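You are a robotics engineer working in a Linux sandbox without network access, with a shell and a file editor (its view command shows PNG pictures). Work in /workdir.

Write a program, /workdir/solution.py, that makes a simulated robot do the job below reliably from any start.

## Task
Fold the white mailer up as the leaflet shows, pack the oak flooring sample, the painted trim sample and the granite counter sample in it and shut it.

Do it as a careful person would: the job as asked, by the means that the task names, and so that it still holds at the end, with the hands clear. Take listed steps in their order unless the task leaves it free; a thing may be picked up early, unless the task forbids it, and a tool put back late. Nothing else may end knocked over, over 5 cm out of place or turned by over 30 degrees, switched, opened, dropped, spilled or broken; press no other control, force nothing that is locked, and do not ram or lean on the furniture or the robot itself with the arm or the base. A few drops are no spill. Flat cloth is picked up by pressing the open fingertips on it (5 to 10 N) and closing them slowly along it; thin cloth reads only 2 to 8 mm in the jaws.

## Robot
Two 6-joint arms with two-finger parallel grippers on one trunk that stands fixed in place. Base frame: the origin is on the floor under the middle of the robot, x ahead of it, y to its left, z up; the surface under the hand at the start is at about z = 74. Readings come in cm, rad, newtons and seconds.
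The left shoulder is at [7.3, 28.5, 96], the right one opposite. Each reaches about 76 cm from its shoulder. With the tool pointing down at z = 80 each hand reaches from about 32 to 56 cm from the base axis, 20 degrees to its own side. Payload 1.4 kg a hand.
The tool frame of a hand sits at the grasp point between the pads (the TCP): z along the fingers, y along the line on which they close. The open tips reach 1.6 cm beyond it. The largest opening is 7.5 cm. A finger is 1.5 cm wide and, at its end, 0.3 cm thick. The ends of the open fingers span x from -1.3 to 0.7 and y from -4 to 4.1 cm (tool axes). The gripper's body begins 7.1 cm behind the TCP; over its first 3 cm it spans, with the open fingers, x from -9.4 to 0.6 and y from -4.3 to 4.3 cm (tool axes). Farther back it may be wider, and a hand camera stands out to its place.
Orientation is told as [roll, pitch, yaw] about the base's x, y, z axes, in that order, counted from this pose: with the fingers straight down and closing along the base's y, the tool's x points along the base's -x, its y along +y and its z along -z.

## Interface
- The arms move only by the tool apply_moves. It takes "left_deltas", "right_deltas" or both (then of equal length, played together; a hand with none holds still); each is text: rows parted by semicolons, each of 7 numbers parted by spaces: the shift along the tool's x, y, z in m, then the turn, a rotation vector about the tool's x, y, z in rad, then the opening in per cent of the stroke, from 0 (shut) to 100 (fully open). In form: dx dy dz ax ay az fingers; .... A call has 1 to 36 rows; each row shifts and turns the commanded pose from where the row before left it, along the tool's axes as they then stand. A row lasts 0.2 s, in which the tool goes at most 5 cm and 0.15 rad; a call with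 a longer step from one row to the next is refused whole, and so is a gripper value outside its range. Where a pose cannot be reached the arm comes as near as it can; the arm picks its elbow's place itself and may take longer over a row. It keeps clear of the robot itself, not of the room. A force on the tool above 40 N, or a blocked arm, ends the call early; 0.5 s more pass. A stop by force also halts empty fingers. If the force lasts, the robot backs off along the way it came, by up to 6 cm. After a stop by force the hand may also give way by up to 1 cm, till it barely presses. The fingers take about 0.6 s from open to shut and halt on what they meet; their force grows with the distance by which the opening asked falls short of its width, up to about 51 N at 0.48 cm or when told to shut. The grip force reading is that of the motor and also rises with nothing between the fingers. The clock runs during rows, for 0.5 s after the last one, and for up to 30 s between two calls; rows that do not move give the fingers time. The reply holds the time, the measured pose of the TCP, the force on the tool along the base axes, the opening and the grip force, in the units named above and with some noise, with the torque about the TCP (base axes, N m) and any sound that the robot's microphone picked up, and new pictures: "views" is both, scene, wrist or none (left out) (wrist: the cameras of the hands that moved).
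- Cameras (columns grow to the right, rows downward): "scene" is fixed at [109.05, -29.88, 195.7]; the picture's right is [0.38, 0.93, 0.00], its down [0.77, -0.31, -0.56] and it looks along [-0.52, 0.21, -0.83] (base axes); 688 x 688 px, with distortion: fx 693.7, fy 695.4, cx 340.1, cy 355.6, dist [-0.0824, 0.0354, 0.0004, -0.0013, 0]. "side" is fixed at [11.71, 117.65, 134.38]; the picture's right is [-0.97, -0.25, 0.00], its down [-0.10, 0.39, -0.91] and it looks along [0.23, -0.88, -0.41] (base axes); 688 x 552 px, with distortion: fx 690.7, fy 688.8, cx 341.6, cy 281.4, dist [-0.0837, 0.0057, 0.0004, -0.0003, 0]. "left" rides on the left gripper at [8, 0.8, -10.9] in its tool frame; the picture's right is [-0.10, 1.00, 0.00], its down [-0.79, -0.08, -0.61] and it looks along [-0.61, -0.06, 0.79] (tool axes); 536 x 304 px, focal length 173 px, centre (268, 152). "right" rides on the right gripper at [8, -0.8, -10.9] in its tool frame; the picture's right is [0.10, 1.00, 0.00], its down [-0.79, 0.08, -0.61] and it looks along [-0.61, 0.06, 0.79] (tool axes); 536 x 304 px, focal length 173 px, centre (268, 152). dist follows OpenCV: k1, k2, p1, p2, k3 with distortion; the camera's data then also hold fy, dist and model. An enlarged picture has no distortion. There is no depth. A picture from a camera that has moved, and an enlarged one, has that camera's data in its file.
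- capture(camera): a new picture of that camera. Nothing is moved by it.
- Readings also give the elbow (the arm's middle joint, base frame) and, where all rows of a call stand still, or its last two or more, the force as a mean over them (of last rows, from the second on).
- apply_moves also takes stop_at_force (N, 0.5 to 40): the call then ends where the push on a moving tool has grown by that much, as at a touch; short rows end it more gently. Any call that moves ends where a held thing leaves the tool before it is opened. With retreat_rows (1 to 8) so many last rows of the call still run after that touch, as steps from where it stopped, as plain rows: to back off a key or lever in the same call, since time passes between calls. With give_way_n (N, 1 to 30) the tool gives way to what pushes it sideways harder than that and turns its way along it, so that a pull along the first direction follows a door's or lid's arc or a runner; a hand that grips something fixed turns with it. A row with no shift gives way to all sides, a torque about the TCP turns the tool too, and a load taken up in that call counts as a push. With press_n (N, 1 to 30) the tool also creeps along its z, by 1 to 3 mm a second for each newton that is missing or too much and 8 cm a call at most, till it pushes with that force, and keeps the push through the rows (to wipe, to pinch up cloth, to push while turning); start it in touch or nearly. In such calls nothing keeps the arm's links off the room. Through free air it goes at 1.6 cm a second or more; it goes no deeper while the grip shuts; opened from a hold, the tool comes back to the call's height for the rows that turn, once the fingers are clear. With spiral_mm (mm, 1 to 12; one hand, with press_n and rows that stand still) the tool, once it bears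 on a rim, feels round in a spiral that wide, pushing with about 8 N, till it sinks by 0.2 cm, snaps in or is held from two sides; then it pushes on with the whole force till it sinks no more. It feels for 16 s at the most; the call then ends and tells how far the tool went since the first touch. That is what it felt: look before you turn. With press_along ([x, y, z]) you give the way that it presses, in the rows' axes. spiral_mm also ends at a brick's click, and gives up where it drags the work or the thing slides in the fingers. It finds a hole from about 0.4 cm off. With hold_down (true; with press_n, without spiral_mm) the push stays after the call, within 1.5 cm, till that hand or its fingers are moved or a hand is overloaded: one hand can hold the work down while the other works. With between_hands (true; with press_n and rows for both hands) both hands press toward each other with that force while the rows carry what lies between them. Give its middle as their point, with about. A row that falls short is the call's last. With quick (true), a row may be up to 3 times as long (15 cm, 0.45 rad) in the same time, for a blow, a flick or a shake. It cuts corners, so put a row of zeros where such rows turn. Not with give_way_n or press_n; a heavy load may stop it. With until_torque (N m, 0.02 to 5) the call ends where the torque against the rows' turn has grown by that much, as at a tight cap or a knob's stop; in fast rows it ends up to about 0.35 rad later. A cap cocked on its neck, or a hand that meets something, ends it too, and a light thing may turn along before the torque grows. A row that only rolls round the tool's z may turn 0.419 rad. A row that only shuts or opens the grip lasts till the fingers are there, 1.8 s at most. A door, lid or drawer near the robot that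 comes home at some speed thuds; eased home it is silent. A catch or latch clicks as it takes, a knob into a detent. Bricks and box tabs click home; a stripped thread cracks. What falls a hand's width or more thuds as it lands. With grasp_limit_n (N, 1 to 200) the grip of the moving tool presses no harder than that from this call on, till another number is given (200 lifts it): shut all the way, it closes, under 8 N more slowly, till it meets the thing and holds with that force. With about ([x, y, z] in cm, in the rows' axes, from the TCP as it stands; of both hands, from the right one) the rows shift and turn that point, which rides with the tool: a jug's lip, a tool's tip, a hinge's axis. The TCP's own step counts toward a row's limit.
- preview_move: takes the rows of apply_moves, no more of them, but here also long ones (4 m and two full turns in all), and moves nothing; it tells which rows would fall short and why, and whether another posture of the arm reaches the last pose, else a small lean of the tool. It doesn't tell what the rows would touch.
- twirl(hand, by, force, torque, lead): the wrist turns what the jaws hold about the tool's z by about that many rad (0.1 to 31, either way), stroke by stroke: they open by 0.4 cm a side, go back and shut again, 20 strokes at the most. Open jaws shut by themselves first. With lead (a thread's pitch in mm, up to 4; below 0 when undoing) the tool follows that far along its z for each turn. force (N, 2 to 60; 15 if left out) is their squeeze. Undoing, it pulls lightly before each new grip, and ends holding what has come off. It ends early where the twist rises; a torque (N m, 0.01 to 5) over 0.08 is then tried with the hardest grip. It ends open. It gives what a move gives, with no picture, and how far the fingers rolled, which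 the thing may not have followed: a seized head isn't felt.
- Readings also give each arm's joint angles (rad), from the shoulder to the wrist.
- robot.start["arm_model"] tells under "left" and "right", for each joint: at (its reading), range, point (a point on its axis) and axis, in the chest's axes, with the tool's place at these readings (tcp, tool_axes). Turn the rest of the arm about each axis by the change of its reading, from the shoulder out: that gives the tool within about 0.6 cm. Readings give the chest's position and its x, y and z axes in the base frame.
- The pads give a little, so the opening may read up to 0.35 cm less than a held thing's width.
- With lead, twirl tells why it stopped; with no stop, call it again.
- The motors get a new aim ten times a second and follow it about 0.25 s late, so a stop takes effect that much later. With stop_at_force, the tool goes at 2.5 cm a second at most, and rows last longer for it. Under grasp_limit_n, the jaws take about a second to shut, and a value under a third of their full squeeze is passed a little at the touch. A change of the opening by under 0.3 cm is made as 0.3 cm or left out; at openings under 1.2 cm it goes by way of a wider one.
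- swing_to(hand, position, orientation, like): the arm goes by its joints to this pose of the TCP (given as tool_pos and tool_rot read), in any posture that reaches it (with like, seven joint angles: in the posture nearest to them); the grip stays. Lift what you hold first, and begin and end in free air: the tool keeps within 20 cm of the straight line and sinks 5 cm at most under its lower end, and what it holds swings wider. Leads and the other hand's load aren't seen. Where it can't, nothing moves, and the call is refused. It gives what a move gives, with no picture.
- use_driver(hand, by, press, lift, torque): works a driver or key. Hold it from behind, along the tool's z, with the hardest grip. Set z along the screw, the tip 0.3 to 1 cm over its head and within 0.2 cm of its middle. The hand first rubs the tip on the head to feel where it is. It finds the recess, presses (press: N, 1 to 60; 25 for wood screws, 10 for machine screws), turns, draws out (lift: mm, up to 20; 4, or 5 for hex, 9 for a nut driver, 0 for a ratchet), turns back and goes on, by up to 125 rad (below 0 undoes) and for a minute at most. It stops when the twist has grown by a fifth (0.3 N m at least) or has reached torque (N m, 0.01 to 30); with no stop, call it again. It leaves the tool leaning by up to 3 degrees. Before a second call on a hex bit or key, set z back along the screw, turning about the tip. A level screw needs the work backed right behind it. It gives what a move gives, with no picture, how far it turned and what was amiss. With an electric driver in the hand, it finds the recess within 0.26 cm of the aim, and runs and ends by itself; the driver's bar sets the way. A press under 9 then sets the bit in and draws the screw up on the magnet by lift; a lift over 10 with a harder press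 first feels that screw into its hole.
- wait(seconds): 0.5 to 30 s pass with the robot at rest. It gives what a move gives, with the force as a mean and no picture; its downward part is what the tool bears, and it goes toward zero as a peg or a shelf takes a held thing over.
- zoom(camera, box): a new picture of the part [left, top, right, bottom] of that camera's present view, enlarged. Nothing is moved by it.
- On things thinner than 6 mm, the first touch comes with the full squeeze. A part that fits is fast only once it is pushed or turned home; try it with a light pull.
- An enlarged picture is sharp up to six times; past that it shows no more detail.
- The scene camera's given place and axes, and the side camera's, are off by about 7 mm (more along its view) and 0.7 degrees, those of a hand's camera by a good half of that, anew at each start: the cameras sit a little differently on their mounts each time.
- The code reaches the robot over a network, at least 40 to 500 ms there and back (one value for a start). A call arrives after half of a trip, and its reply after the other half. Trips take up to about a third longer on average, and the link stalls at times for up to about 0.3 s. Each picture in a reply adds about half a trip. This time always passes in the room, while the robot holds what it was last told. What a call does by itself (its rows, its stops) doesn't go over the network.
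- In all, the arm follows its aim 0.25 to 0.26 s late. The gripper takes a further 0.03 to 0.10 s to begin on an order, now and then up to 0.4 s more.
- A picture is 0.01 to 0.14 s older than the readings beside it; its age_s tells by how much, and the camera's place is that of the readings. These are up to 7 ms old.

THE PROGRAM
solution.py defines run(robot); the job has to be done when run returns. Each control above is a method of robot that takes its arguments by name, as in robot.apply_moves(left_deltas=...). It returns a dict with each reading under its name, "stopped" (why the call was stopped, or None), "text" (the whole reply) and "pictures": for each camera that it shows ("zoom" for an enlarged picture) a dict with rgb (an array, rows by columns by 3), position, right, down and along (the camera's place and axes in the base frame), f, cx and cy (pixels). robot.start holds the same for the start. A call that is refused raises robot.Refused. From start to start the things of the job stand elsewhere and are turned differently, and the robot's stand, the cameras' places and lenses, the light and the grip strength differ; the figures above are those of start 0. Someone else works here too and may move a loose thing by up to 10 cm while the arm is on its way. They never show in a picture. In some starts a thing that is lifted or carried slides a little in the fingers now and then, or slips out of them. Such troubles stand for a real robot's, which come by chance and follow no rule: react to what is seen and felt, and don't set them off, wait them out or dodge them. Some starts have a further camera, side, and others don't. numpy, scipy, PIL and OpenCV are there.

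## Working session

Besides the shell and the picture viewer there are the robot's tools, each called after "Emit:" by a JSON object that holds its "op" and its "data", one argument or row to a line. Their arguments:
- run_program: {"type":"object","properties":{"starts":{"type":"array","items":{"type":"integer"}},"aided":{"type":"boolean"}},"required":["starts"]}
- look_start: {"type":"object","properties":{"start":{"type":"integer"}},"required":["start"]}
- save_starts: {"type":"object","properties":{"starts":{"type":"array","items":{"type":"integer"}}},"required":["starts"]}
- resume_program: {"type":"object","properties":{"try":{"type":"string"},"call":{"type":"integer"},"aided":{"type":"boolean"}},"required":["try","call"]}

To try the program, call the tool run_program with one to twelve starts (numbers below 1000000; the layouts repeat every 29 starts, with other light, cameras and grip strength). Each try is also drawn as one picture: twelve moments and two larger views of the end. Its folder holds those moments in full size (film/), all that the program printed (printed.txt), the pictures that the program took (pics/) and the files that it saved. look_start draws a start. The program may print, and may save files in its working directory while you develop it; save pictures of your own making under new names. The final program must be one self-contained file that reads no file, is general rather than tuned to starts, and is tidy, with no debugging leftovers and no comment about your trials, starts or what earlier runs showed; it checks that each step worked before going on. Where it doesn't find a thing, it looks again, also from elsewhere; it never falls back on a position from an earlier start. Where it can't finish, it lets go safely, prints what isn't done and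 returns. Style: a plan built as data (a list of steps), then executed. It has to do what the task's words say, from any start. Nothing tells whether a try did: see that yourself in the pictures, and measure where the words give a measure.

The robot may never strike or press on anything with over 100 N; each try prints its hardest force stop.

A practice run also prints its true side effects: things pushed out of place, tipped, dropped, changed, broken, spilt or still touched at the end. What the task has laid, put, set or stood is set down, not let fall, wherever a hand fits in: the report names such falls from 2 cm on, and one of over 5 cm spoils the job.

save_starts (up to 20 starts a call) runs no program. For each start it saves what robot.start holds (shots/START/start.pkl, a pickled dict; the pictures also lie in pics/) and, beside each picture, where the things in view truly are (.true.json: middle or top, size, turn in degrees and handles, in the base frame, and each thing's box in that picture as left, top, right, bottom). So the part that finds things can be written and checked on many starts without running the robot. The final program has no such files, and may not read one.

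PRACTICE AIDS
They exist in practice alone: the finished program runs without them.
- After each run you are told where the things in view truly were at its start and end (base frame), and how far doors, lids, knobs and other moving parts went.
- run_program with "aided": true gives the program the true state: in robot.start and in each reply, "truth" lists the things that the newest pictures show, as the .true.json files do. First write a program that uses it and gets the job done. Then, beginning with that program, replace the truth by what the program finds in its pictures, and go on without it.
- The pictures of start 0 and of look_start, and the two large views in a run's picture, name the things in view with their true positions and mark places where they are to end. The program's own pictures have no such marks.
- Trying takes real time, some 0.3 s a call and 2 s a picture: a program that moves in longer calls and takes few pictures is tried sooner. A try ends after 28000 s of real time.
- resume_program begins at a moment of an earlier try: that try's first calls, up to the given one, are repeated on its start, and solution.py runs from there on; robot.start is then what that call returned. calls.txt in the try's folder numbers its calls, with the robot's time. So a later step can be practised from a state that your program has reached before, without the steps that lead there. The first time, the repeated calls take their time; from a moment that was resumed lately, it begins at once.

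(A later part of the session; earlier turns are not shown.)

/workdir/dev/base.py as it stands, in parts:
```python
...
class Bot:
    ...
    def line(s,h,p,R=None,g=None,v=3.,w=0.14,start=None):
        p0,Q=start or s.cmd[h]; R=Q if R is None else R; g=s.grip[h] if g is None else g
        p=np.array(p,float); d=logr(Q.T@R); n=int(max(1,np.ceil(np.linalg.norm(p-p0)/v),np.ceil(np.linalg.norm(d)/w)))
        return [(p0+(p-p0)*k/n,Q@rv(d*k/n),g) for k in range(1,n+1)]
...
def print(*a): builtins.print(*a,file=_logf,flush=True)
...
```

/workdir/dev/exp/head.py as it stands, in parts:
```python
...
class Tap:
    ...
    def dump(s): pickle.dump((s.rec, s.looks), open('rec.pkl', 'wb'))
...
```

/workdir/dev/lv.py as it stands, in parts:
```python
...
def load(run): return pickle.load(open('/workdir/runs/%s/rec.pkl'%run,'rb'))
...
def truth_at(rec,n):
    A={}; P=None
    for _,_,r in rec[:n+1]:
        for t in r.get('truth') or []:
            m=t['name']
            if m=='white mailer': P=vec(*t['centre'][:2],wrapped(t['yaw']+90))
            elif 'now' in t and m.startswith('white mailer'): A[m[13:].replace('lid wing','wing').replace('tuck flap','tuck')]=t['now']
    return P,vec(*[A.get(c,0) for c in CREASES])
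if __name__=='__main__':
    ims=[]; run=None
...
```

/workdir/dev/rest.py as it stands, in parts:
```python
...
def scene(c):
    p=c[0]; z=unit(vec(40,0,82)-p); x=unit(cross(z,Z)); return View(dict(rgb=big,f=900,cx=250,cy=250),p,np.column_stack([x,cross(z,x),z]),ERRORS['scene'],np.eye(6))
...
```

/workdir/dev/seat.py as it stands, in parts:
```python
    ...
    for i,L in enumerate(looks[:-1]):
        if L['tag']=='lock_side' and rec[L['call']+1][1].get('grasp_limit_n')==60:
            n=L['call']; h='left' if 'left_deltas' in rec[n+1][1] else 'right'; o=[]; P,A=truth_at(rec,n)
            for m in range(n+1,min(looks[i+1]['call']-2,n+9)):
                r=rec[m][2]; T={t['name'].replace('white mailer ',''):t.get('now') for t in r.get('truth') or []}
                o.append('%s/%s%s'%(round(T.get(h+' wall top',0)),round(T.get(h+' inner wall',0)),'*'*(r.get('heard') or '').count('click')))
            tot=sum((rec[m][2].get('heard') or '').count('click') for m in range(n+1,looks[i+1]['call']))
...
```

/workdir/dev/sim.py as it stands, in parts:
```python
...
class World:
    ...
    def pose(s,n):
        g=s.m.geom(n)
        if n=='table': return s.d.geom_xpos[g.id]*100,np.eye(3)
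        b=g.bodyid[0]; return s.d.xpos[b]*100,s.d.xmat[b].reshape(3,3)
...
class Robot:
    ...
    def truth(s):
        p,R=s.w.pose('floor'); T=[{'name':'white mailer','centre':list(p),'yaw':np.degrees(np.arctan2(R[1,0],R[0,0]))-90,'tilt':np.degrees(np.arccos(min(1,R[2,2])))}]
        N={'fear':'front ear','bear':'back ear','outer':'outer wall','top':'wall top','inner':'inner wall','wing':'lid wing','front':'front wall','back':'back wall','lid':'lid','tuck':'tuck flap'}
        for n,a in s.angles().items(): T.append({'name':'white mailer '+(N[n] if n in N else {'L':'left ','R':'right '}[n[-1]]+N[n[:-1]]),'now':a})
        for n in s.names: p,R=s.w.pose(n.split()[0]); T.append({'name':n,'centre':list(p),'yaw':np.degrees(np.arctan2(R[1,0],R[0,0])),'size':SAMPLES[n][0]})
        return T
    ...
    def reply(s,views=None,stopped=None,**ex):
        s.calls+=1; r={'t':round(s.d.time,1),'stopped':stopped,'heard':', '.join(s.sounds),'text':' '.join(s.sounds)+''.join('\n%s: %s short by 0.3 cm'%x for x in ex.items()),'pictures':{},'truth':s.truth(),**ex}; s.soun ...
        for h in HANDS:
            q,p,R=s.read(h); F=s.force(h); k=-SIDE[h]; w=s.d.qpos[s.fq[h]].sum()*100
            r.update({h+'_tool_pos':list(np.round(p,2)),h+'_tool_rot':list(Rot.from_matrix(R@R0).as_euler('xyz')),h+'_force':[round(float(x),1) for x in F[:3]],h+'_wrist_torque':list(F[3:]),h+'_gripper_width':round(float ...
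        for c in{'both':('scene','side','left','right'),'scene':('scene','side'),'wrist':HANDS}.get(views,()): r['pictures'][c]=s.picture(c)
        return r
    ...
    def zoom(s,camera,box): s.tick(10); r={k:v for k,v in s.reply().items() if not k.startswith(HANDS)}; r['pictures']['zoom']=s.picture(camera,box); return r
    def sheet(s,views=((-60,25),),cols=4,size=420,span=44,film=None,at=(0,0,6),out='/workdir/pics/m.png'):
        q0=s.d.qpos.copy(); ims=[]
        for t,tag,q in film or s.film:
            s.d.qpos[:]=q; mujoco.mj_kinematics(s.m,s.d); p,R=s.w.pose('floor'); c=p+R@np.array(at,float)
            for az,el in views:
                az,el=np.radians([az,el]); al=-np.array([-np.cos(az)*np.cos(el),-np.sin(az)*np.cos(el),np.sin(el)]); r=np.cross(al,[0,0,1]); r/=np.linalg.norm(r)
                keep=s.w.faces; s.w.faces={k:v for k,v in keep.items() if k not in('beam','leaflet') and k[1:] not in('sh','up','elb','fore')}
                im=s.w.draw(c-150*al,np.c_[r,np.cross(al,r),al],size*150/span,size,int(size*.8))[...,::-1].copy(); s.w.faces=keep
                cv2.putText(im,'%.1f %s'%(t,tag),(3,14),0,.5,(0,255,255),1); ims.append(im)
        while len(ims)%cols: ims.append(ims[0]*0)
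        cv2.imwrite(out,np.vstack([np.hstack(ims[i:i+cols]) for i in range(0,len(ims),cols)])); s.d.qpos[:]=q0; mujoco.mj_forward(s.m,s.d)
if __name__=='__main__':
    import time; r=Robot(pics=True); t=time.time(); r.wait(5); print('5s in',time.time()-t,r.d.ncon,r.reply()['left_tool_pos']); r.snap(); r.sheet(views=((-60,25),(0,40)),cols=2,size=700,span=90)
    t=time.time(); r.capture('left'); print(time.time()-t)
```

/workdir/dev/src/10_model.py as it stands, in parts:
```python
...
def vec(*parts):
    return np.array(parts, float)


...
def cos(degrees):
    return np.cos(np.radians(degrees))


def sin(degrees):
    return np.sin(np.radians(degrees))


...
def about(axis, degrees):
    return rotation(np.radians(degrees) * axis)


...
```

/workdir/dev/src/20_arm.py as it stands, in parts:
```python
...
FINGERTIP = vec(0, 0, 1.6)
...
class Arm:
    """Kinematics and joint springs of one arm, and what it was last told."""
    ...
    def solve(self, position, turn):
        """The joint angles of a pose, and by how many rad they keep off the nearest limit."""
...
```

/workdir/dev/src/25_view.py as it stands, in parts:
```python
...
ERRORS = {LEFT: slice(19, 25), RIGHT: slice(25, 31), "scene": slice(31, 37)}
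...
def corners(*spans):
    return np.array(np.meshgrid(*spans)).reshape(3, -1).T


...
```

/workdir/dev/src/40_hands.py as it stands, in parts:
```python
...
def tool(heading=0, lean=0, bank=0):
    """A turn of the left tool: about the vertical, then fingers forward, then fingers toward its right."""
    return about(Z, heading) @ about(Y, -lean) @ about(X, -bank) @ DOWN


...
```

```bash
cd /workdir/dev; cat > seat2.py <<'EOF'
from lv import *
import glob
def show(run, which=None):
    rec,looks=load(run)
    k=0
    for i,L in enumerate(looks[:-1]):
        if L['tag']=='lock_side' and rec[L['call']+1][1].get('grasp_limit_n')==60:
            k+=1
            if which and k not in which: continue
            n=L['call']; h='left' if 'left_deltas' in rec[n+1][1] else 'right'; side=1 if h=='left' else -1
            print(run,h,'call',n,'offset',np.round(L['state'][ERRORS[side]],1))
            for m in range(n,looks[i+1]['call']-2):
                r=rec[m][2]
                if 'left_tool_pos' not in r: continue
                P,A=truth_at(rec,m)
                T={t['name'].replace('white mailer ',''):t.get('now') for t in r.get('truth') or []}
                a=Arm(side,r); a.offset=np.radians(L['state'][ERRORS[side]]); p,R=a.pose(); B=about(Z,P[2]); M=np.diag([1,side,1])
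                tip=M@B.T@(p+R@FINGERTIP-vec(*P[:2],74)); palm=M@B.T@(p+R@vec(0.6,0,-5.6)-vec(*P[:2],74))
                y=M@B.T@R[:,1]*side
                print('  %d t%.1f out %.0f top %.0f in %.0f fw %.0f bw %.0f fe %.0f be %.0f | tip %s palm %s roll %.0f gap %.2f gf %.0f F %s %s'%(m,r['t'],T.get(h+' outer wall',0),T.get(h+' wall top',0),T.get(h+' inner wall',0),T.get('front wall',0),T.get('back wall',0),T.get(h+' front ear',0),T.get(h+' back ear',0),np.round(tip,1),np.round(palm,1),np.degrees(np.arcsin(y[2])),a.gap,r[h+'_gripper_force'],np.round(M@B.T@a.force),r.get('heard') or ''))
if __name__=='__main__': show(sys.argv[1],[int(x) for x in sys.argv[2:]])
EOF
python3 seat2.py 039_start2 1 | cut -c1-200; python3 seat2.py 039_start18 | cut -c1-200
```

```text
039_start2 left call 194 offset [-0.4 -0.6  0.1 -0.9  0.2 -0.3]
  195 t346.2 out 90 top 33 in 130 fw 0 bw 91 fe 90 be 90 | tip [2.7 8.5 2.6] palm [-2.7  8.6  7.4] roll -1 gap 2.46 gf 0 F [-3. -2. 13.] 
  196 t350.4 out 90 top 73 in 107 fw 0 bw 91 fe 90 be 90 | tip [2.6 9.2 2.3] palm [-2.8  9.1  7.1] roll 1 gap 0.86 gf 51 F [-5.  2. 23.] 
  197 t352.1 out 90 top 70 in 109 fw 0 bw 91 fe 90 be 90 | tip [2.6 9.1 2.3] palm [-2.8  9.   7. ] roll 1 gap 1.47 gf 1 F [-3.  0. 26.] 
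  198 t354.5 out 90 top 70 in 109 fw 0 bw 91 fe 90 be 90 | tip [2.8 8.6 2.5] palm [-2.6  8.6  7.2] roll -0 gap 1.95 gf 0 F [-3. -0. 10.] 
  199 t358.9 out 90 top 72 in 108 fw 0 bw 91 fe 90 be 90 | tip [2.7 9.2 2.3] palm [-2.7  9.1  7.1] roll 1 gap 0.86 gf 51 F [-5.  2. 22.] 
  200 t360.7 out 90 top 69 in 110 fw 0 bw 91 fe 90 be 90 | tip [2.6 9.1 2.2] palm [-2.8  9.1  7. ] roll 1 gap 1.47 gf 1 F [-3.  0. 26.] 
  201 t363.0 out 90 top 69 in 109 fw 0 bw 91 fe 90 be 90 | tip [2.8 8.6 2.4] palm [-2.6  8.7  7.2] roll -1 gap 1.95 gf 0 F [-1.  0.  8.] 
  202 t367.4 out 90 top 71 in 110 fw 0 bw 91 fe 90 be 90 | tip [2.7 9.3 2.2] palm [-2.7  9.2  7. ] roll 1 gap 0.86 gf 51 F [-3.  2. 25.] 
  203 t369.4 out 90 top 69 in 110 fw 0 bw 91 fe 90 be 90 | tip [2.7 9.1 2.2] palm [-2.7  9.   7. ] roll 1 gap 1.47 gf 1 F [-2.  1. 26.] 
  204 t371.8 out 90 top 69 in 109 fw 0 bw 91 fe 90 be 90 | tip [2.9 8.6 2.4] palm [-2.6  8.6  7.2] roll -0 gap 1.95 gf 0 F [-3.  0.  8.] 
  205 t376.4 out 90 top 70 in 110 fw 0 bw 91 fe 90 be 90 | tip [2.7 9.1 2.4] palm [-2.7  9.   7.2] roll 1 gap 0.83 gf 51 F [-3.  2. 17.] 
  206 t378.3 out 90 top 69 in 109 fw 0 bw 91 fe 90 be 90 | tip [2.5 9.2 2.2] palm [-2.8  9.1  7. ] roll 1 gap 1.41 gf 1 F [-1.  1. 25.] 
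  207 t380.6 out 90 top 69 in 109 fw 0 bw 91 fe 90 be 90 | tip [2.8 8.6 2.4] palm [-2.6  8.6  7.2] roll -1 gap 1.98 gf 0 F [-2.  1.  8.] 
  208 t385.0 out 90 top 69 in 111 fw 0 bw 91 fe 90 be 90 | tip [2.6 9.3 2.2] palm [-2.8  9.2  7.1] roll 1 gap 0.86 gf 51 F [-2.  3. 24.] 
  209 t387.0 out 90 top 69 in 109 fw 0 bw 91 fe 90 be 90 | tip [2.8 9.1 2.3] palm [-2.7  9.   7. ] roll 0 gap 1.47 gf 1 F [-2.  1. 26.] 
  210 t389.4 out 90 top 69 in 109 fw 0 bw 91 fe 90 be 90 | tip [2.8 8.7 2.5] palm [-2.6  8.7  7.2] roll -1 gap 1.95 gf 0 F [-1. -1.  7.] 
  211 t394.0 out 90 top 69 in 111 fw 0 bw 91 fe 90 be 90 | tip [2.6 9.1 2.4] palm [-2.8  9.   7.2] roll 0 gap 0.83 gf 51 F [-1.  1. 10.] 
  212 t396.0 out 90 top 72 in 102 fw 0 bw 91 fe 90 be 90 | tip [2.5 9.  2.2] palm [-2.9  8.9  7. ] roll 0 gap 1.50 gf 8 F [-1.  0. 24.] 
  213 t398.3 out 89 top 73 in 96 fw 0 bw 91 fe 89 be 90 | tip [2.7 8.6 2.4] palm [-2.7  8.6  7.2] roll -1 gap 2.02 gf 0 F [-1.  1.  6.] 
  214 t402.7 out 90 top 70 in 110 fw 0 bw 91 fe 90 be 90 | tip [2.6 9.2 2.3] palm [-2.8  9.1  7.1] roll 0 gap 0.86 gf 51 F [-1.  2. 17.] 
  215 t404.4 out 90 top 69 in 109 fw 0 bw 91 fe 90 be 90 | tip [2.6 9.  2.3] palm [-2.8  8.9  7.1] roll 0 gap 1.47 gf 0 F [-2.  2. 25.] 
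  216 t406.7 out 90 top 70 in 109 fw 0 bw 91 fe 90 be 90 | tip [2.7 8.6 2.5] palm [-2.7  8.6  7.2] roll -1 gap 1.95 gf 0 F [ 1. -2.  6.] 
  217 t409.1 out 63 top 43 in 72 fw 0 bw 0 fe 89 be 89 | tip [-0.4  8.4 10.3] palm [-5.8  8.4 15. ] roll -1 gap 4.45 gf 0 F [ 1.  1. -3.] 
039_start18 left call 191 offset [-1.4 -0.9  0.6 -1.8 -1.2 -2.4]
  192 t313.1 out 90 top 42 in 124 fw 0 bw 90 fe 90 be 90 | tip [2.  7.9 2.6] palm [-3.3  8.   7.5] roll -1 gap 2.39 gf 1 F [-1.  1. 12.] 
  193 t317.3 out 90 top 70 in 110 fw 0 bw 90 fe 90 be 90 | tip [2.  8.5 2.3] palm [-3.4  8.5  7.2] roll -0 gap 0.85 gf 39 F [-3.  1. 23.] 
  194 t318.9 out 90 top 69 in 109 fw 0 bw 90 fe 90 be 90 | tip [2.  8.4 2.3] palm [-3.4  8.4  7.1] roll -0 gap 1.39 gf 0 F [-3.  1. 26.] 
  195 t321.2 out 90 top 69 in 109 fw 0 bw 90 fe 90 be 90 | tip [2.2 8.  2.4] palm [-3.2  8.1  7.3] roll -1 gap 1.97 gf 0 F [-3.  1.  9.] 
  196 t325.4 out 90 top 70 in 110 fw 0 bw 90 fe 90 be 90 | tip [2.1 8.5 2.3] palm [-3.2  8.5  7.2] roll 1 gap 0.84 gf 51 F [-2.  1. 21.] 
  197 t327.0 out 90 top 70 in 109 fw 0 bw 90 fe 90 be 90 | tip [2.1 8.3 2.3] palm [-3.3  8.3  7.1] roll 0 gap 1.46 gf 0 F [-4.  1. 26.] 
  198 t329.4 out 90 top 69 in 110 fw 0 bw 90 fe 90 be 90 | tip [2.3 8.  2.5] palm [-3.1  8.1  7.3] roll -1 gap 1.95 gf 0 F [-1. -0.  3.] 
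  199 t333.6 out 90 top 70 in 110 fw 0 bw 90 fe 90 be 90 | tip [2.1 8.5 2.3] palm [-3.2  8.6  7.1] roll 0 gap 0.84 gf 51 F [-4.  3. 25.] 
  200 t335.4 out 90 top 69 in 110 fw 0 bw 90 fe 90 be 90 | tip [2.2 8.3 2.3] palm [-3.2  8.3  7.1] roll -0 gap 1.46 gf 0 F [-3.  1. 25.] 
  201 t337.7 out 90 top 69 in 109 fw 0 bw 90 fe 90 be 90 | tip [2.3 7.9 2.5] palm [-3.1  8.1  7.3] roll -1 gap 1.95 gf 0 F [-1. -1.  4.] 
  202 t342.1 out 90 top 70 in 111 fw 0 bw 90 fe 90 be 90 | tip [2.3 8.5 2.4] palm [-3.1  8.5  7.2] roll 0 gap 0.84 gf 51 F [-3.  2. 15.] 
  203 t343.9 out 90 top 69 in 109 fw 0 bw 90 fe 90 be 90 | tip [2.1 8.4 2.3] palm [-3.3  8.4  7.1] roll -0 gap 1.40 gf 1 F [-2.  1. 25.] 
  204 t346.2 out 90 top 69 in 109 fw 0 bw 90 fe 90 be 90 | tip [2.3 8.  2.5] palm [-3.1  8.1  7.3] roll -1 gap 1.97 gf 0 F [ 0. -2.  5.] 
  205 t350.4 out 90 top 70 in 110 fw 0 bw 90 fe 90 be 90 | tip [2.  8.5 2.3] palm [-3.3  8.5  7.1] roll 0 gap 0.84 gf 51 F [-2.  3. 24.] 
  206 t352.2 out 90 top 69 in 110 fw 0 bw 90 fe 90 be 90 | tip [2.1 8.3 2.3] palm [-3.3  8.3  7.1] roll 0 gap 1.46 gf 0 F [-3.  0. 26.] 
  207 t354.5 out 90 top 69 in 109 fw 0 bw 90 fe 90 be 90 | tip [2.2 8.  2.5] palm [-3.2  8.   7.3] roll -1 gap 1.95 gf 0 F [-2. -1.  5.] 
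  208 t358.9 out 90 top 70 in 110 fw 0 bw 90 fe 90 be 90 | tip [2.3 8.3 2.5] palm [-3.2  8.3  7.3] roll 0 gap 0.85 gf 51 F [-3.  3. 12.] 
  209 t360.8 out 90 top 70 in 109 fw 0 bw 90 fe 90 be 90 | tip [2.2 8.3 2.3] palm [-3.2  8.3  7.1] roll 0 gap 1.40 gf 0 F [-3.  2. 25.] 
  210 t363.0 out 90 top 69 in 109 fw 0 bw 90 fe 90 be 90 | tip [2.3 7.9 2.5] palm [-3.1  8.   7.3] roll -1 gap 1.99 gf 0 F [ 0. -0.  2.] 
  211 t367.2 out 90 top 75 in 105 fw 0 bw 90 fe 90 be 90 | tip [2.2 8.4 2.4] palm [-3.2  8.4  7.2] roll 0 gap 0.85 gf 51 F [-3.  3. 16.] 
  212 t368.9 out 90 top 90 in 90 fw 0 bw 90 fe 90 be 90 | tip [2.1 8.4 2.1] palm [-3.3  8.4  6.9] roll 0 gap 1.36 gf 0 F [-1. -1. 22.] click, click
  213 t372.1 out 90 top 90 in 90 fw 0 bw 90 fe 90 be 90 | tip [2.3 8.5 2.2] palm [-3.1  8.4  7. ] roll 0 gap 0.90 gf 23 F [-1. -0. 13.] 
039_start18 right call 233 offset [-0.9 -1.1  1.2  1.   1.8  1.1]
  234 t405.2 out 90 top 40 in 126 fw 0 bw 89 fe 90 be 90 | tip [1.6 9.7 2.5] palm [-3.7  9.6  7.4] roll -0 gap 2.41 gf 2 F [-2.  1. 12.] 
  235 t409.2 out 90 top 76 in 105 fw 0 bw 88 fe 90 be 90 | tip [ 1.5 10.1  2.1] palm [-3.8 10.1  7. ] roll -0 gap 0.85 gf 49 F [-3.  0. 21.] 
  236 t410.8 out 90 top 89 in 91 fw 0 bw 89 fe 90 be 90 | tip [1.5 9.9 1.9] palm [-3.9  9.9  6.8] roll 0 gap 1.36 gf 0 F [-3. -1. 22.] click, click
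  237 t414.1 out 90 top 90 in 90 fw 0 bw 89 fe 90 be 90 | tip [ 1.7 10.1  2.1] palm [-3.7 10.   6.9] roll 0 gap 0.88 gf 32 F [-2.  1. 13.] 
```

```bash
cd /workdir/dev; cat > seat3.py <<'EOF'
from lv import *
import glob
rows=[]
for d in sorted(glob.glob('/workdir/runs/03[89]*')):
    run=d.split('/')[-1]; rec,looks=load(run)
    for i,L in enumerate(looks[:-1]):
        if L['tag']=='lock_side' and rec[L['call']+1][1].get('grasp_limit_n')==60:
            n=L['call']; h='left' if 'left_deltas' in rec[n+1][1] else 'right'; side=1 if h=='left' else -1; o=[]
            for m in range(n+1,looks[i+1]['call']-2):
                r=rec[m][2]
                if 'left_tool_pos' not in r: continue
                T={t['name'].replace('white mailer ',''):t.get('now') for t in r.get('truth') or []}
                a,t,b=T.get(h+' outer wall',0),T.get(h+' wall top',0),T.get(h+' inner wall',0)
                y=9.33+7.1*cos(a)+0.68*cos(a+t)+7.04*cos(a+t+b); z=0.15+7.1*sin(a)+0.68*sin(a+t)+7.04*sin(a+t+b)
                rows.append((y,z,r[h+'_gripper_force'],r[h+'_force'][2],run,h,m,a,t,b))
import pickle; pickle.dump(rows,open('/tmp/seat.pkl','wb'))
print(rows[:3])
im=np.full((700,1200,3),255,np.uint8)
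for y,z,gf,F,*_ in rows:
    c=(0,0,255) if gf>15 else ((255,0,0) if F>15 else (0,160,0))
    cv2.circle(im,(int((y-7.6)*900),int((0.65-z)*1300)),3,c,-1)
for y in np.arange(7.6,8.95,0.1): cv2.putText(im,'%.1f'%y,(int((y-7.6)*900)-12,690),0,0.5,(0,0,0)); cv2.line(im,(int((y-7.6)*900),0),(int((y-7.6)*900),670),(220,220,220))
for z in np.arange(0.15,0.65,0.05): cv2.putText(im,'%.2f'%z,(0,int((0.65-z)*1300)),0,0.5,(0,0,0))
cv2.imwrite('/workdir/pics/m.png',im)
EOF
python3 seat3.py; python3 - <<'EOF'
import pickle
rec,_=pickle.load(open('/workdir/runs/039_start2/rec.pkl','rb')) if 0 else (None,None)
EOF
```

```text
[(np.float64(6.34146337270313), np.float64(0.49703844492719096), 10.6, 14.8, '038_start0', 'left', 186, 90.1, 98.4, 62.4), (np.float64(6.7850434151635115), np.float64(0.48527991789501446), 32.6, -0.7, '038_start0', 'left', 187, 89.2, 91.1, 73.5), (np.float64(6.986737273702093), np.float64(0.47946888384289554), 47.8, 27.4, '038_start0', 'left', 188, 89.7, 85.2, 81.1)]
```

View /workdir/pics/m.png

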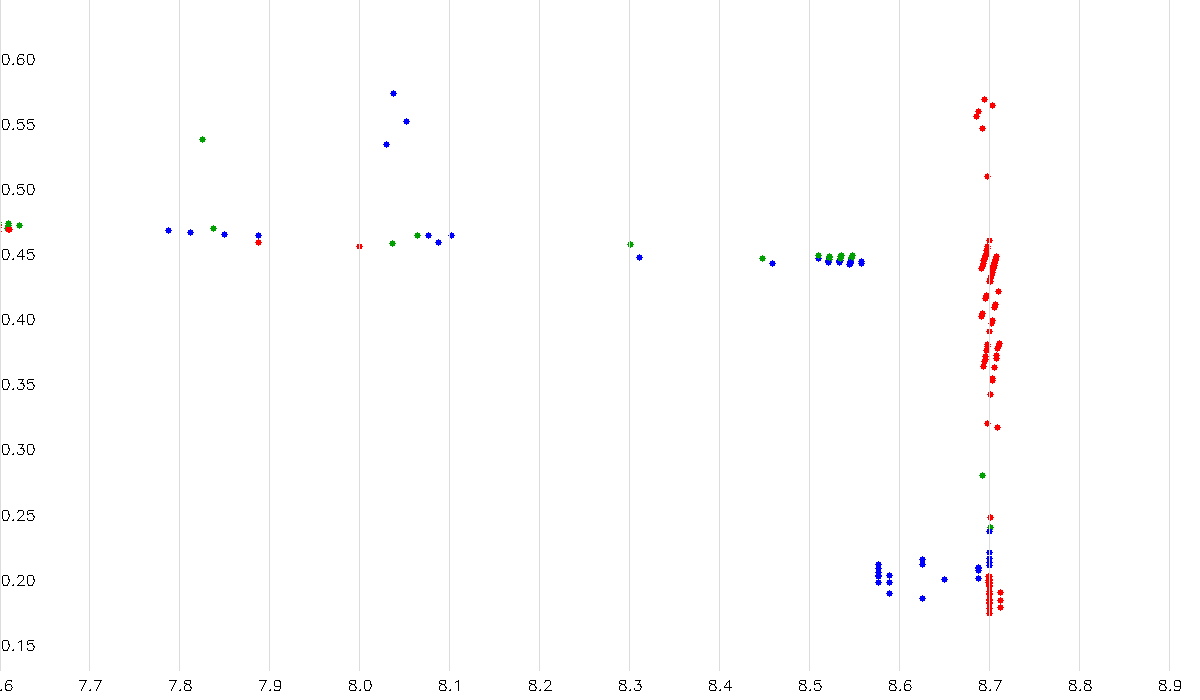

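```bash
cd /workdir/dev; ls exp; grep -n "grasp_limit" exp/e2[6-9].py exp/e3*.py 2>/dev/null | cut -c1-220 | head -20; grep -n "==" ../runs/039_start2/log.txt | tail -8; cat resume.py
```

```text
e11.py
e14.py
e15.py
e16.py
e17.py
e18.py
e19.py
e20.py
e21.py
e22.py
e23.py
e24.py
e25.py
e26.py
e27.py
e28.py
e29.py
e30.py
e31.py
e32.py
head.py
state.py
exp/e27.py:10:            J.move(1, *[J.ridge_key(1, 2.2, gap, force)] * (7 if gap == 0 else 4), grasp_limit_n=limit)
43:== fold the right front ear in call 130 t231
46:== fold the left front ear in call 139 t250
50:== raise the back wall call 153 t275
56:== roll the left side over and lock it call 178 t317
63:== roll the left side over and lock it attempt 1 call 220 t409
69:== roll the left side over and lock it attempt 2 call 259 t497
75:== roll the left side over and lock it attempt 3 call 298 t584
80:== let go call 333 t671
"""resume.py RUN CALL: prints the line that holds the program's own state at that call"""
import sys,pickle,base64,zlib
S=pickle.load(open('/workdir/runs/%s/states.pkl'%sys.argv[1],'rb'))
print('import base64, zlib; STATE = zlib.decompress(base64.b64decode(%r))'%base64.b64encode(zlib.compress(S[int(sys.argv[2])])))
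```

```bash
cd /workdir/dev; python3 seat2.py 039_start15 1 | cut -c1-200; python3 seat2.py 039_start16 1 | cut -c1-200;  python3 seat2.py 039_start21 1 | cut -c1-200
```

```text
039_start15 left call 208 offset [ 1.6 -0.1  0.7  4.1 -0.8  0.4]
  209 t299.8 out 90 top 99 in 61 fw 0 bw 90 fe 90 be 90 | tip [1.1 9.4 3.5] palm [-4.4  9.4  8.2] roll -2 gap 2.27 gf 4 F [-4.  2. 10.] 
  210 t303.7 out 90 top 98 in 64 fw 0 bw 90 fe 90 be 90 | tip [0.9 9.5 2.9] palm [-4.6  9.4  7.5] roll -2 gap 2.16 gf 53 F [-7.  5. 21.] 
  211 t305.2 out 89 top 97 in 65 fw 0 bw 90 fe 89 be 89 | tip [0.9 9.5 2.9] palm [-4.6  9.5  7.5] roll -2 gap 2.14 gf 50 F [-8.  3. 22.] 
  212 t307.3 out 89 top 96 in 66 fw 0 bw 90 fe 89 be 89 | tip [1.2 9.5 3.3] palm [-4.4  9.4  7.9] roll -2 gap 2.18 gf 14 F [-4.  2.  9.] 
  213 t311.4 out 90 top 80 in 89 fw 0 bw 90 fe 90 be 90 | tip [0.3 9.5 1.8] palm [-5.1  9.6  6.7] roll -3 gap 1.95 gf 49 F [-0.  4. 18.] 
  214 t312.9 out 90 top 79 in 90 fw 0 bw 90 fe 90 be 90 | tip [0.1 9.4 1.7] palm [-5.2  9.5  6.7] roll -3 gap 1.91 gf 46 F [-0.  4. 21.] 
  215 t315.1 out 89 top 79 in 90 fw 0 bw 90 fe 89 be 89 | tip [0.4 9.5 2.2] palm [-4.9  9.6  7.1] roll -2 gap 1.99 gf 1 F [-2.  1.  2.] 
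  216 t319.2 out 90 top 75 in 105 fw 0 bw 89 fe 90 be 90 | tip [ 0.2 10.   1.8] palm [-5.1 10.   6.7] roll -1 gap 0.84 gf 58 F [-0.  0. 21.] 
  217 t320.9 out 90 top 89 in 91 fw 0 bw 88 fe 90 be 90 | tip [0.1 9.8 1.6] palm [-5.1  9.8  6.6] roll -1 gap 1.45 gf 0 F [-1.  0. 19.] click, click
  218 t324.4 out 90 top 91 in 90 fw 0 bw 88 fe 90 be 90 | tip [ 0.3 10.   1.9] palm [-5.   9.9  6.8] roll -0 gap 0.88 gf 30 F [-1.  1.  9.] 
039_start16 left call 168 offset [-0.5 -0.9  1.  -0.1 -2.5 -3.2]
  169 t231.8 out 89 top 98 in 65 fw 0 bw 89 fe 89 be 89 | tip [2.  8.7 2.6] palm [-3.4  8.7  7.4] roll -1 gap 2.52 gf 5 F [-2. -0. 10.] 
  170 t236.1 out 90 top 79 in 89 fw 0 bw 89 fe 90 be 90 | tip [1.8 8.9 2.1] palm [-3.6  8.9  6.9] roll -1 gap 1.97 gf 44 F [-5.  6. 22.] 
  171 t237.6 out 90 top 78 in 90 fw 0 bw 89 fe 90 be 90 | tip [1.8 8.9 2.1] palm [-3.6  8.9  6.9] roll -1 gap 1.94 gf 42 F [-4.  4. 23.] 
  172 t239.6 out 90 top 82 in 85 fw 0 bw 89 fe 90 be 90 | tip [2.  8.7 2.2] palm [-3.4  8.8  7. ] roll -2 gap 2.18 gf 15 F [-1.  1.  5.] 
  173 t243.6 out 90 top 82 in 85 fw 0 bw 89 fe 90 be 90 | tip [1.7 8.7 2. ] palm [-3.6  8.8  6.9] roll -2 gap 2.14 gf 46 F [-2.  4. 21.] 
  174 t245.0 out 90 top 81 in 86 fw 0 bw 89 fe 90 be 90 | tip [1.6 8.7 1.9] palm [-3.6  8.9  6.8] roll -2 gap 2.11 gf 46 F [-1.  4. 25.] 
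  175 t247.0 out 90 top 81 in 86 fw 0 bw 89 fe 90 be 90 | tip [1.9 8.6 2.2] palm [-3.5  8.8  7. ] roll -2 gap 2.18 gf 8 F [-3.  3.  8.] 
  176 t251.0 out 90 top 77 in 92 fw 0 bw 89 fe 94 be 94 | tip [1.7 8.7 1.9] palm [-3.6  8.9  6.9] roll -1 gap 1.90 gf 51 F [-1.  3. 26.] 
  177 t252.4 out 90 top 77 in 92 fw 0 bw 89 fe 90 be 90 | tip [1.7 8.8 1.9] palm [-3.6  8.9  6.9] roll -2 gap 1.90 gf 30 F [ 0.  2. 26.] 
  178 t254.4 out 89 top 78 in 92 fw 0 bw 89 fe 89 be 89 | tip [1.8 8.7 2.2] palm [-3.5  8.8  7.1] roll -1 gap 1.97 gf 1 F [ 1. -1.  4.] 
  179 t258.8 out 90 top 76 in 104 fw 0 bw 89 fe 90 be 90 | tip [1.8 9.3 2.2] palm [-3.6  9.2  7. ] roll -0 gap 0.85 gf 51 F [-2.  1. 14.] 
  180 t260.4 out 90 top 90 in 90 fw 0 bw 89 fe 90 be 90 | tip [1.7 9.2 1.9] palm [-3.6  9.2  6.7] roll -0 gap 1.43 gf 0 F [-1.  1. 20.] click, click
  181 t263.6 out 90 top 91 in 89 fw 0 bw 89 fe 90 be 90 | tip [1.9 9.4 2.1] palm [-3.5  9.3  6.9] roll -0 gap 0.88 gf 22 F [-0. -0. 11.] 
039_start21 left call 216 offset [-0.8 -0.9  0.6  2.  -4.3 -1.3]
  217 t328.6 out 90 top 94 in 67 fw 0 bw 90 fe 90 be 90 | tip [1.6 9.1 3.2] palm [-3.9  9.   7.9] roll -1 gap 2.31 gf 45 F [-6.  2. 13.] 
  218 t329.6 out 89 top 89 in 74 fw 0 bw 0 fe 89 be 89 | tip [1.8 9.2 3.7] palm [-3.8  9.3  8.3] roll -2 gap 2.44 gf 0 F [-3.  1.  1.] 
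  219 t333.5 out 90 top 80 in 89 fw 0 bw 90 fe 90 be 90 | tip [0.6 9.4 1.9] palm [-4.7  9.5  6.9] roll -1 gap 1.94 gf 46 F [ 1.  2. 22.] 
  220 t335.0 out 90 top 78 in 91 fw 0 bw 90 fe 90 be 90 | tip [0.6 9.4 1.9] palm [-4.7  9.5  6.9] roll -1 gap 1.89 gf 30 F [-3.  4. 24.] 
  221 t337.2 out 89 top 79 in 91 fw 0 bw 90 fe 89 be 89 | tip [0.8 9.3 2.3] palm [-4.4  9.4  7.2] roll -1 gap 1.98 gf 2 F [0. 1. 2.] 
  222 t341.3 out 90 top 70 in 110 fw 0 bw 90 fe 90 be 90 | tip [0.6 9.8 2. ] palm [-4.6  9.8  7. ] roll 0 gap 0.84 gf 54 F [-1. -0. 18.] 
  223 t342.9 out 90 top 70 in 109 fw 0 bw 90 fe 90 be 90 | tip [0.6 9.8 1.9] palm [-4.7  9.8  6.9] roll 1 gap 1.45 gf 0 F [-1. -0. 24.] 
  224 t345.0 out 90 top 70 in 109 fw 0 bw 90 fe 90 be 90 | tip [0.8 9.4 2.3] palm [-4.5  9.4  7.2] roll 0 gap 1.94 gf 0 F [-1.  1.  7.] 
  225 t349.2 out 90 top 77 in 103 fw 0 bw 89 fe 90 be 90 | tip [ 0.7 10.   2. ] palm [-4.6  9.9  6.9] roll 1 gap 0.86 gf 54 F [-4.  1. 21.] 
  226 t350.9 out 90 top 90 in 90 fw 0 bw 89 fe 90 be 90 | tip [0.5 9.7 1.8] palm [-4.7  9.6  6.7] roll 1 gap 1.45 gf 0 F [-2.  0. 23.] click, click
  227 t354.2 out 90 top 92 in 89 fw 0 bw 89 fe 90 be 90 | tip [0.7 9.9 2. ] palm [-4.6  9.7  6.9] roll 1 gap 0.88 gf 32 F [-2.  0. 13.] 
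```

```bash
cd /workdir/dev; cat vlib.py | head -30; cat > hk.py <<'EOF'
from vlib import *
a=Arm.__new__(Arm); a.side,a.base=1,vec(6,30,96)
fing=np.vstack([corners((-0.6,0.55),(-0.3,0.3),1.6),corners((-6.5,0.55),(-1.85,1.85),-3.5)])
body=np.vstack([corners((7.8,9.8),(-0.2,1.8),(-12.8,-10.8)),corners((-9.4,0.6),(-4.3,4.3),(-7.8,-5.6)),corners((-9.4,0.6),(-2.1,2.1),(-5.6,-4.4))])
for roll in (0,20,40,60,80,-20,-40):
  for lean in (35,40,44,48,52):
    R=tool(0,lean)@about(Z,roll)
    low=((body-FINGERTIP)@R.T)[:,2].min()
    best=0
    for r in np.arange(50,80,0.25):
        tip=vec(6+r,30,74.4)
        if 10*a.solve(tip-R@FINGERTIP,R)[1]-0.7>-0.5: best=r
    # slope toward the robot
    sl=0
    for p in fing[:4]:
        q=fing[4:][np.argmin(np.linalg.norm(np.sign(fing[4:,:2])-np.sign(p[:2]),axis=1))]
        v=R@(q-p); sl=max(sl,np.degrees(np.arctan2(-v[0],v[2])))
    print('roll',roll,'lean',lean,'body %.1f reach %.1f slope %.0f'%(low,best,sl))
EOF
python3 hk.py; python3 - <<'EOF'
import json,glob,numpy as np
for s in range(29):
    T=json.load(open(glob.glob('/workdir/shots/%d/pics/*scene*.true.json'%s)[0])) if glob.glob('/workdir/shots/%d/pics/*scene*.true.json'%s) else None
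    if T is None: print(s,glob.glob('/workdir/shots/%d/*'%s)); break
    L=T if isinstance(T,list) else T.get('things',T)
    o=[]
    for t in L:
        if 'sample' in t['name']:
            c=np.array(t['centre'][:2]); b=np.array([6,30*np.sign(c[1])]); r=np.linalg.norm(c-b)
            if r>55 or r<27: o.append('%s %s r%.1f off%.0f'%(t['name'][:5],c,r,(t['yaw']-np.degrees(np.arctan2(*(c-b)[::-1]))+90)%180-90))
    if o: print(s,o)
EOF
```

```text
import sys,os,time,glob,pickle,json; sys.path.insert(0,'/workdir/dev')
def log(*a): print(*a)
exec(''.join(open('/workdir/dev/src/'+f).read() for f in('10_model.py','20_arm.py','25_view.py','30_eyes.py')))
np.set_printoptions(suppress=True,precision=2,linewidth=200)
def looks(run):
    """(index, last reply, pictures, true place, true angles) at each look"""
    rec=pickle.load(open('/workdir/runs/%s/rec.pkl'%run,'rb')); A={n:0. for n in CREASES}; out=[]; last=None; P={}
    st='/workdir/runs/%s/states.pkl'%run
    if not rec[0][3] and os.path.exists(st): S=pickle.load(open(st,'rb')); A.update(S[min(S)][2])
    Zs=sorted(glob.glob('/workdir/runs/%s/pics/*_zoom.json'%run)); nz=sum(n=='zoom' for n,*_ in rec); Zs=Zs[len(Zs)-nz:]
    for i,(n,kw,r,pics) in enumerate(rec):
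        if 't' in r: last=r; P={}
        for t in r.get('truth') or []:
            m=t['name']
            if m=='white mailer': tilt=t.get('tilt') or 0; place=vec(*t['centre'][:2],wrapped(t['yaw']+90))
            elif 'now' in t and m.startswith('white mailer'): A[m[13:].replace('lid wing','wing').replace('tuck flap','tuck')]=t['now']
        for c,p in pics.items(): P[c]={**p,'rgb':cv2.imdecode(p['rgb'],1)}
        if n=='zoom':
            f=Zs.pop(0); P['zoom']={k:np.array(v) if isinstance(v,list) else v for k,v in json.load(open(f)).items()}; P['zoom']['rgb']=cv2.imread(f[:-4]+'png')[...,::-1].copy()
            if 'left' in P and 'right' in P: out.append((i,last,P,place,dict(A)))
            P={}
    return rec[0],out
def draw(views,state,tag=''):
    ims=[]
    for v in views:
        im=v.rgb[...,::-1].copy(); im[v.clear<.5]=im[v.clear<.5]*.7+[60,0,0]; k=536/im.shape[1]; im=cv2.resize(im,None,fx=k,fy=k,interpolation=cv2.INTER_AREA)
        s=v.sight(state,np.ones(len(MARK_PANEL),bool)); e=v.edges(s,1).max(1)
        for p,w in zip(s.pixels,e): cv2.circle(im,tuple(np.int32(np.round(p*k*4))),4,(0,200,0) if w>.2 else (0,0,255),-1,16,2)
        o=max(0,(im.shape[0]-304)//2); im=im[o:o+304]; im=cv2.copyMakeBorder(im,0,304-im.shape[0],0,0,0); ims.append(im)
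    cv2.putText(ims[0],tag,(3,16),0,.6,(0,255,255),2); return ims
0 ['grani [ 28.6 -39.9] r24.7 off35']
1 ['grani [ 32.2 -36.4] r27.0 off26']
4 ['oak f [32.7 26.5] r26.9 off33', 'grani [ 27.5 -42.5] r24.9 off-28']
8 ['oak f [26.4 42.6] r24.0 off-70', 'grani [ 26.7 -29.1] r20.7 off29']
9 ['paint [ 63.4 -22.9] r57.8 off-85', 'grani [ 66.3 -35.2] r60.5 off-64']
11 ['paint [ 72.6 -24.2] r66.9 off-68']
12 ['paint [ 67.7 -20.8] r62.4 off-47']
13 ['grani [ 30.4 -37.1] r25.4 off41']
14 ['paint [ 64.  -12.5] r60.6 off-21']
15 ['grani [ 26.5 -33.5] r20.8 off-4']
16 ['grani [ 68.4 -23.4] r62.7 off-11']
18 ['paint [ 60.8 -42.1] r56.1 off-62']
19 ['oak f [ 70.8 -20.5] r65.5 off24', 'grani [  8.7 -46.8] r17.0 off4']
20 ['paint [ 68.8 -13.9] r64.8 off32']
23 ['paint [ 67.8 -27.9] r61.8 off-34']
24 ['paint [ 62.5 -27.6] r56.6 off46']Traceback (most recent call last):
  File "/workdir/dev/hk.py", line 7, in <module>
    R=tool(0,lean)@about(Z,roll)
      ^^^^
NameError: name 'tool' is not defined. Did you mean: 'bool'?
```

```bash
cd /workdir/dev; sed -i "s/'25_view.py','30_eyes.py')/'25_view.py','30_eyes.py','40_hands.py','45_samples.py')/" vlib.py; python3 hk.py
```

```text
roll 0 lean 35 body 4.5 reach 64.2 slope 35
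roll 0 lean 40 body 3.2 reach 66.2 slope 40
roll 0 lean 44 body 2.1 reach 68.0 slope 44
roll 0 lean 48 body 1.0 reach 69.2 slope 48
roll 0 lean 52 body -0.1 reach 70.8 slope 52
roll 20 lean 35 body 4.2 reach 64.5 slope 41
roll 20 lean 40 body 3.5 reach 66.5 slope 46
roll 20 lean 44 body 2.5 reach 68.0 slope 50
roll 20 lean 48 body 1.4 reach 69.5 slope 54
roll 20 lean 52 body 0.3 reach 70.8 slope 58
roll 40 lean 35 body 3.9 reach 65.0 slope 46
roll 40 lean 40 body 3.4 reach 67.0 slope 51
roll 40 lean 44 body 2.9 reach 68.5 slope 55
roll 40 lean 48 body 2.4 reach 70.0 slope 59
roll 40 lean 52 body 1.6 reach 71.2 slope 63
roll 60 lean 35 body 3.6 reach 66.0 slope 50
roll 60 lean 40 body 2.9 reach 68.0 slope 55
roll 60 lean 44 body 2.4 reach 69.2 slope 59
roll 60 lean 48 body 1.8 reach 70.8 slope 63
roll 60 lean 52 body 1.3 reach 71.8 slope 67
roll 80 lean 35 body 3.4 reach 67.2 slope 52
roll 80 lean 40 body 2.7 reach 69.0 slope 57
roll 80 lean 44 body 2.2 reach 70.2 slope 61
roll 80 lean 48 body 1.6 reach 71.5 slope 65
roll 80 lean 52 body 1.0 reach 72.5 slope 69
roll -20 lean 35 body 4.2 reach 64.5 slope 41
roll -20 lean 40 body 3.2 reach 66.5 slope 46
roll -20 lean 44 body 2.1 reach 68.0 slope 50
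roll -20 lean 48 body 1.0 reach 69.5 slope 54
roll -20 lean 52 body -0.1 reach 70.8 slope 58
roll -40 lean 35 body 3.9 reach 65.0 slope 46
roll -40 lean 40 body 3.4 reach 67.0 slope 51
roll -40 lean 44 body 2.9 reach 68.5 slope 55
roll -40 lean 48 body 1.9 reach 70.0 slope 59
roll -40 lean 52 body 0.8 reach 71.2 slope 63
```

```bash
cd /workdir/dev; python3 - <<'EOF'
import cv2,numpy as np,glob
ims=[]
for s in (11,20,12,9,19,8):
    f=glob.glob('/workdir/shots/%d/pics/*scene.png'%s)[0]
    im=cv2.imread(f); ims.append(cv2.resize(im[120:620,60:660],(480,400),interpolation=cv2.INTER_AREA)); cv2.putText(ims[-1],str(s),(5,20),0,.7,(0,255,255),2)
cv2.imwrite('/workdir/pics/m.png',np.vstack([np.hstack(ims[:3]),np.hstack(ims[3:])]))
EOF
```

```text
(no output)
```

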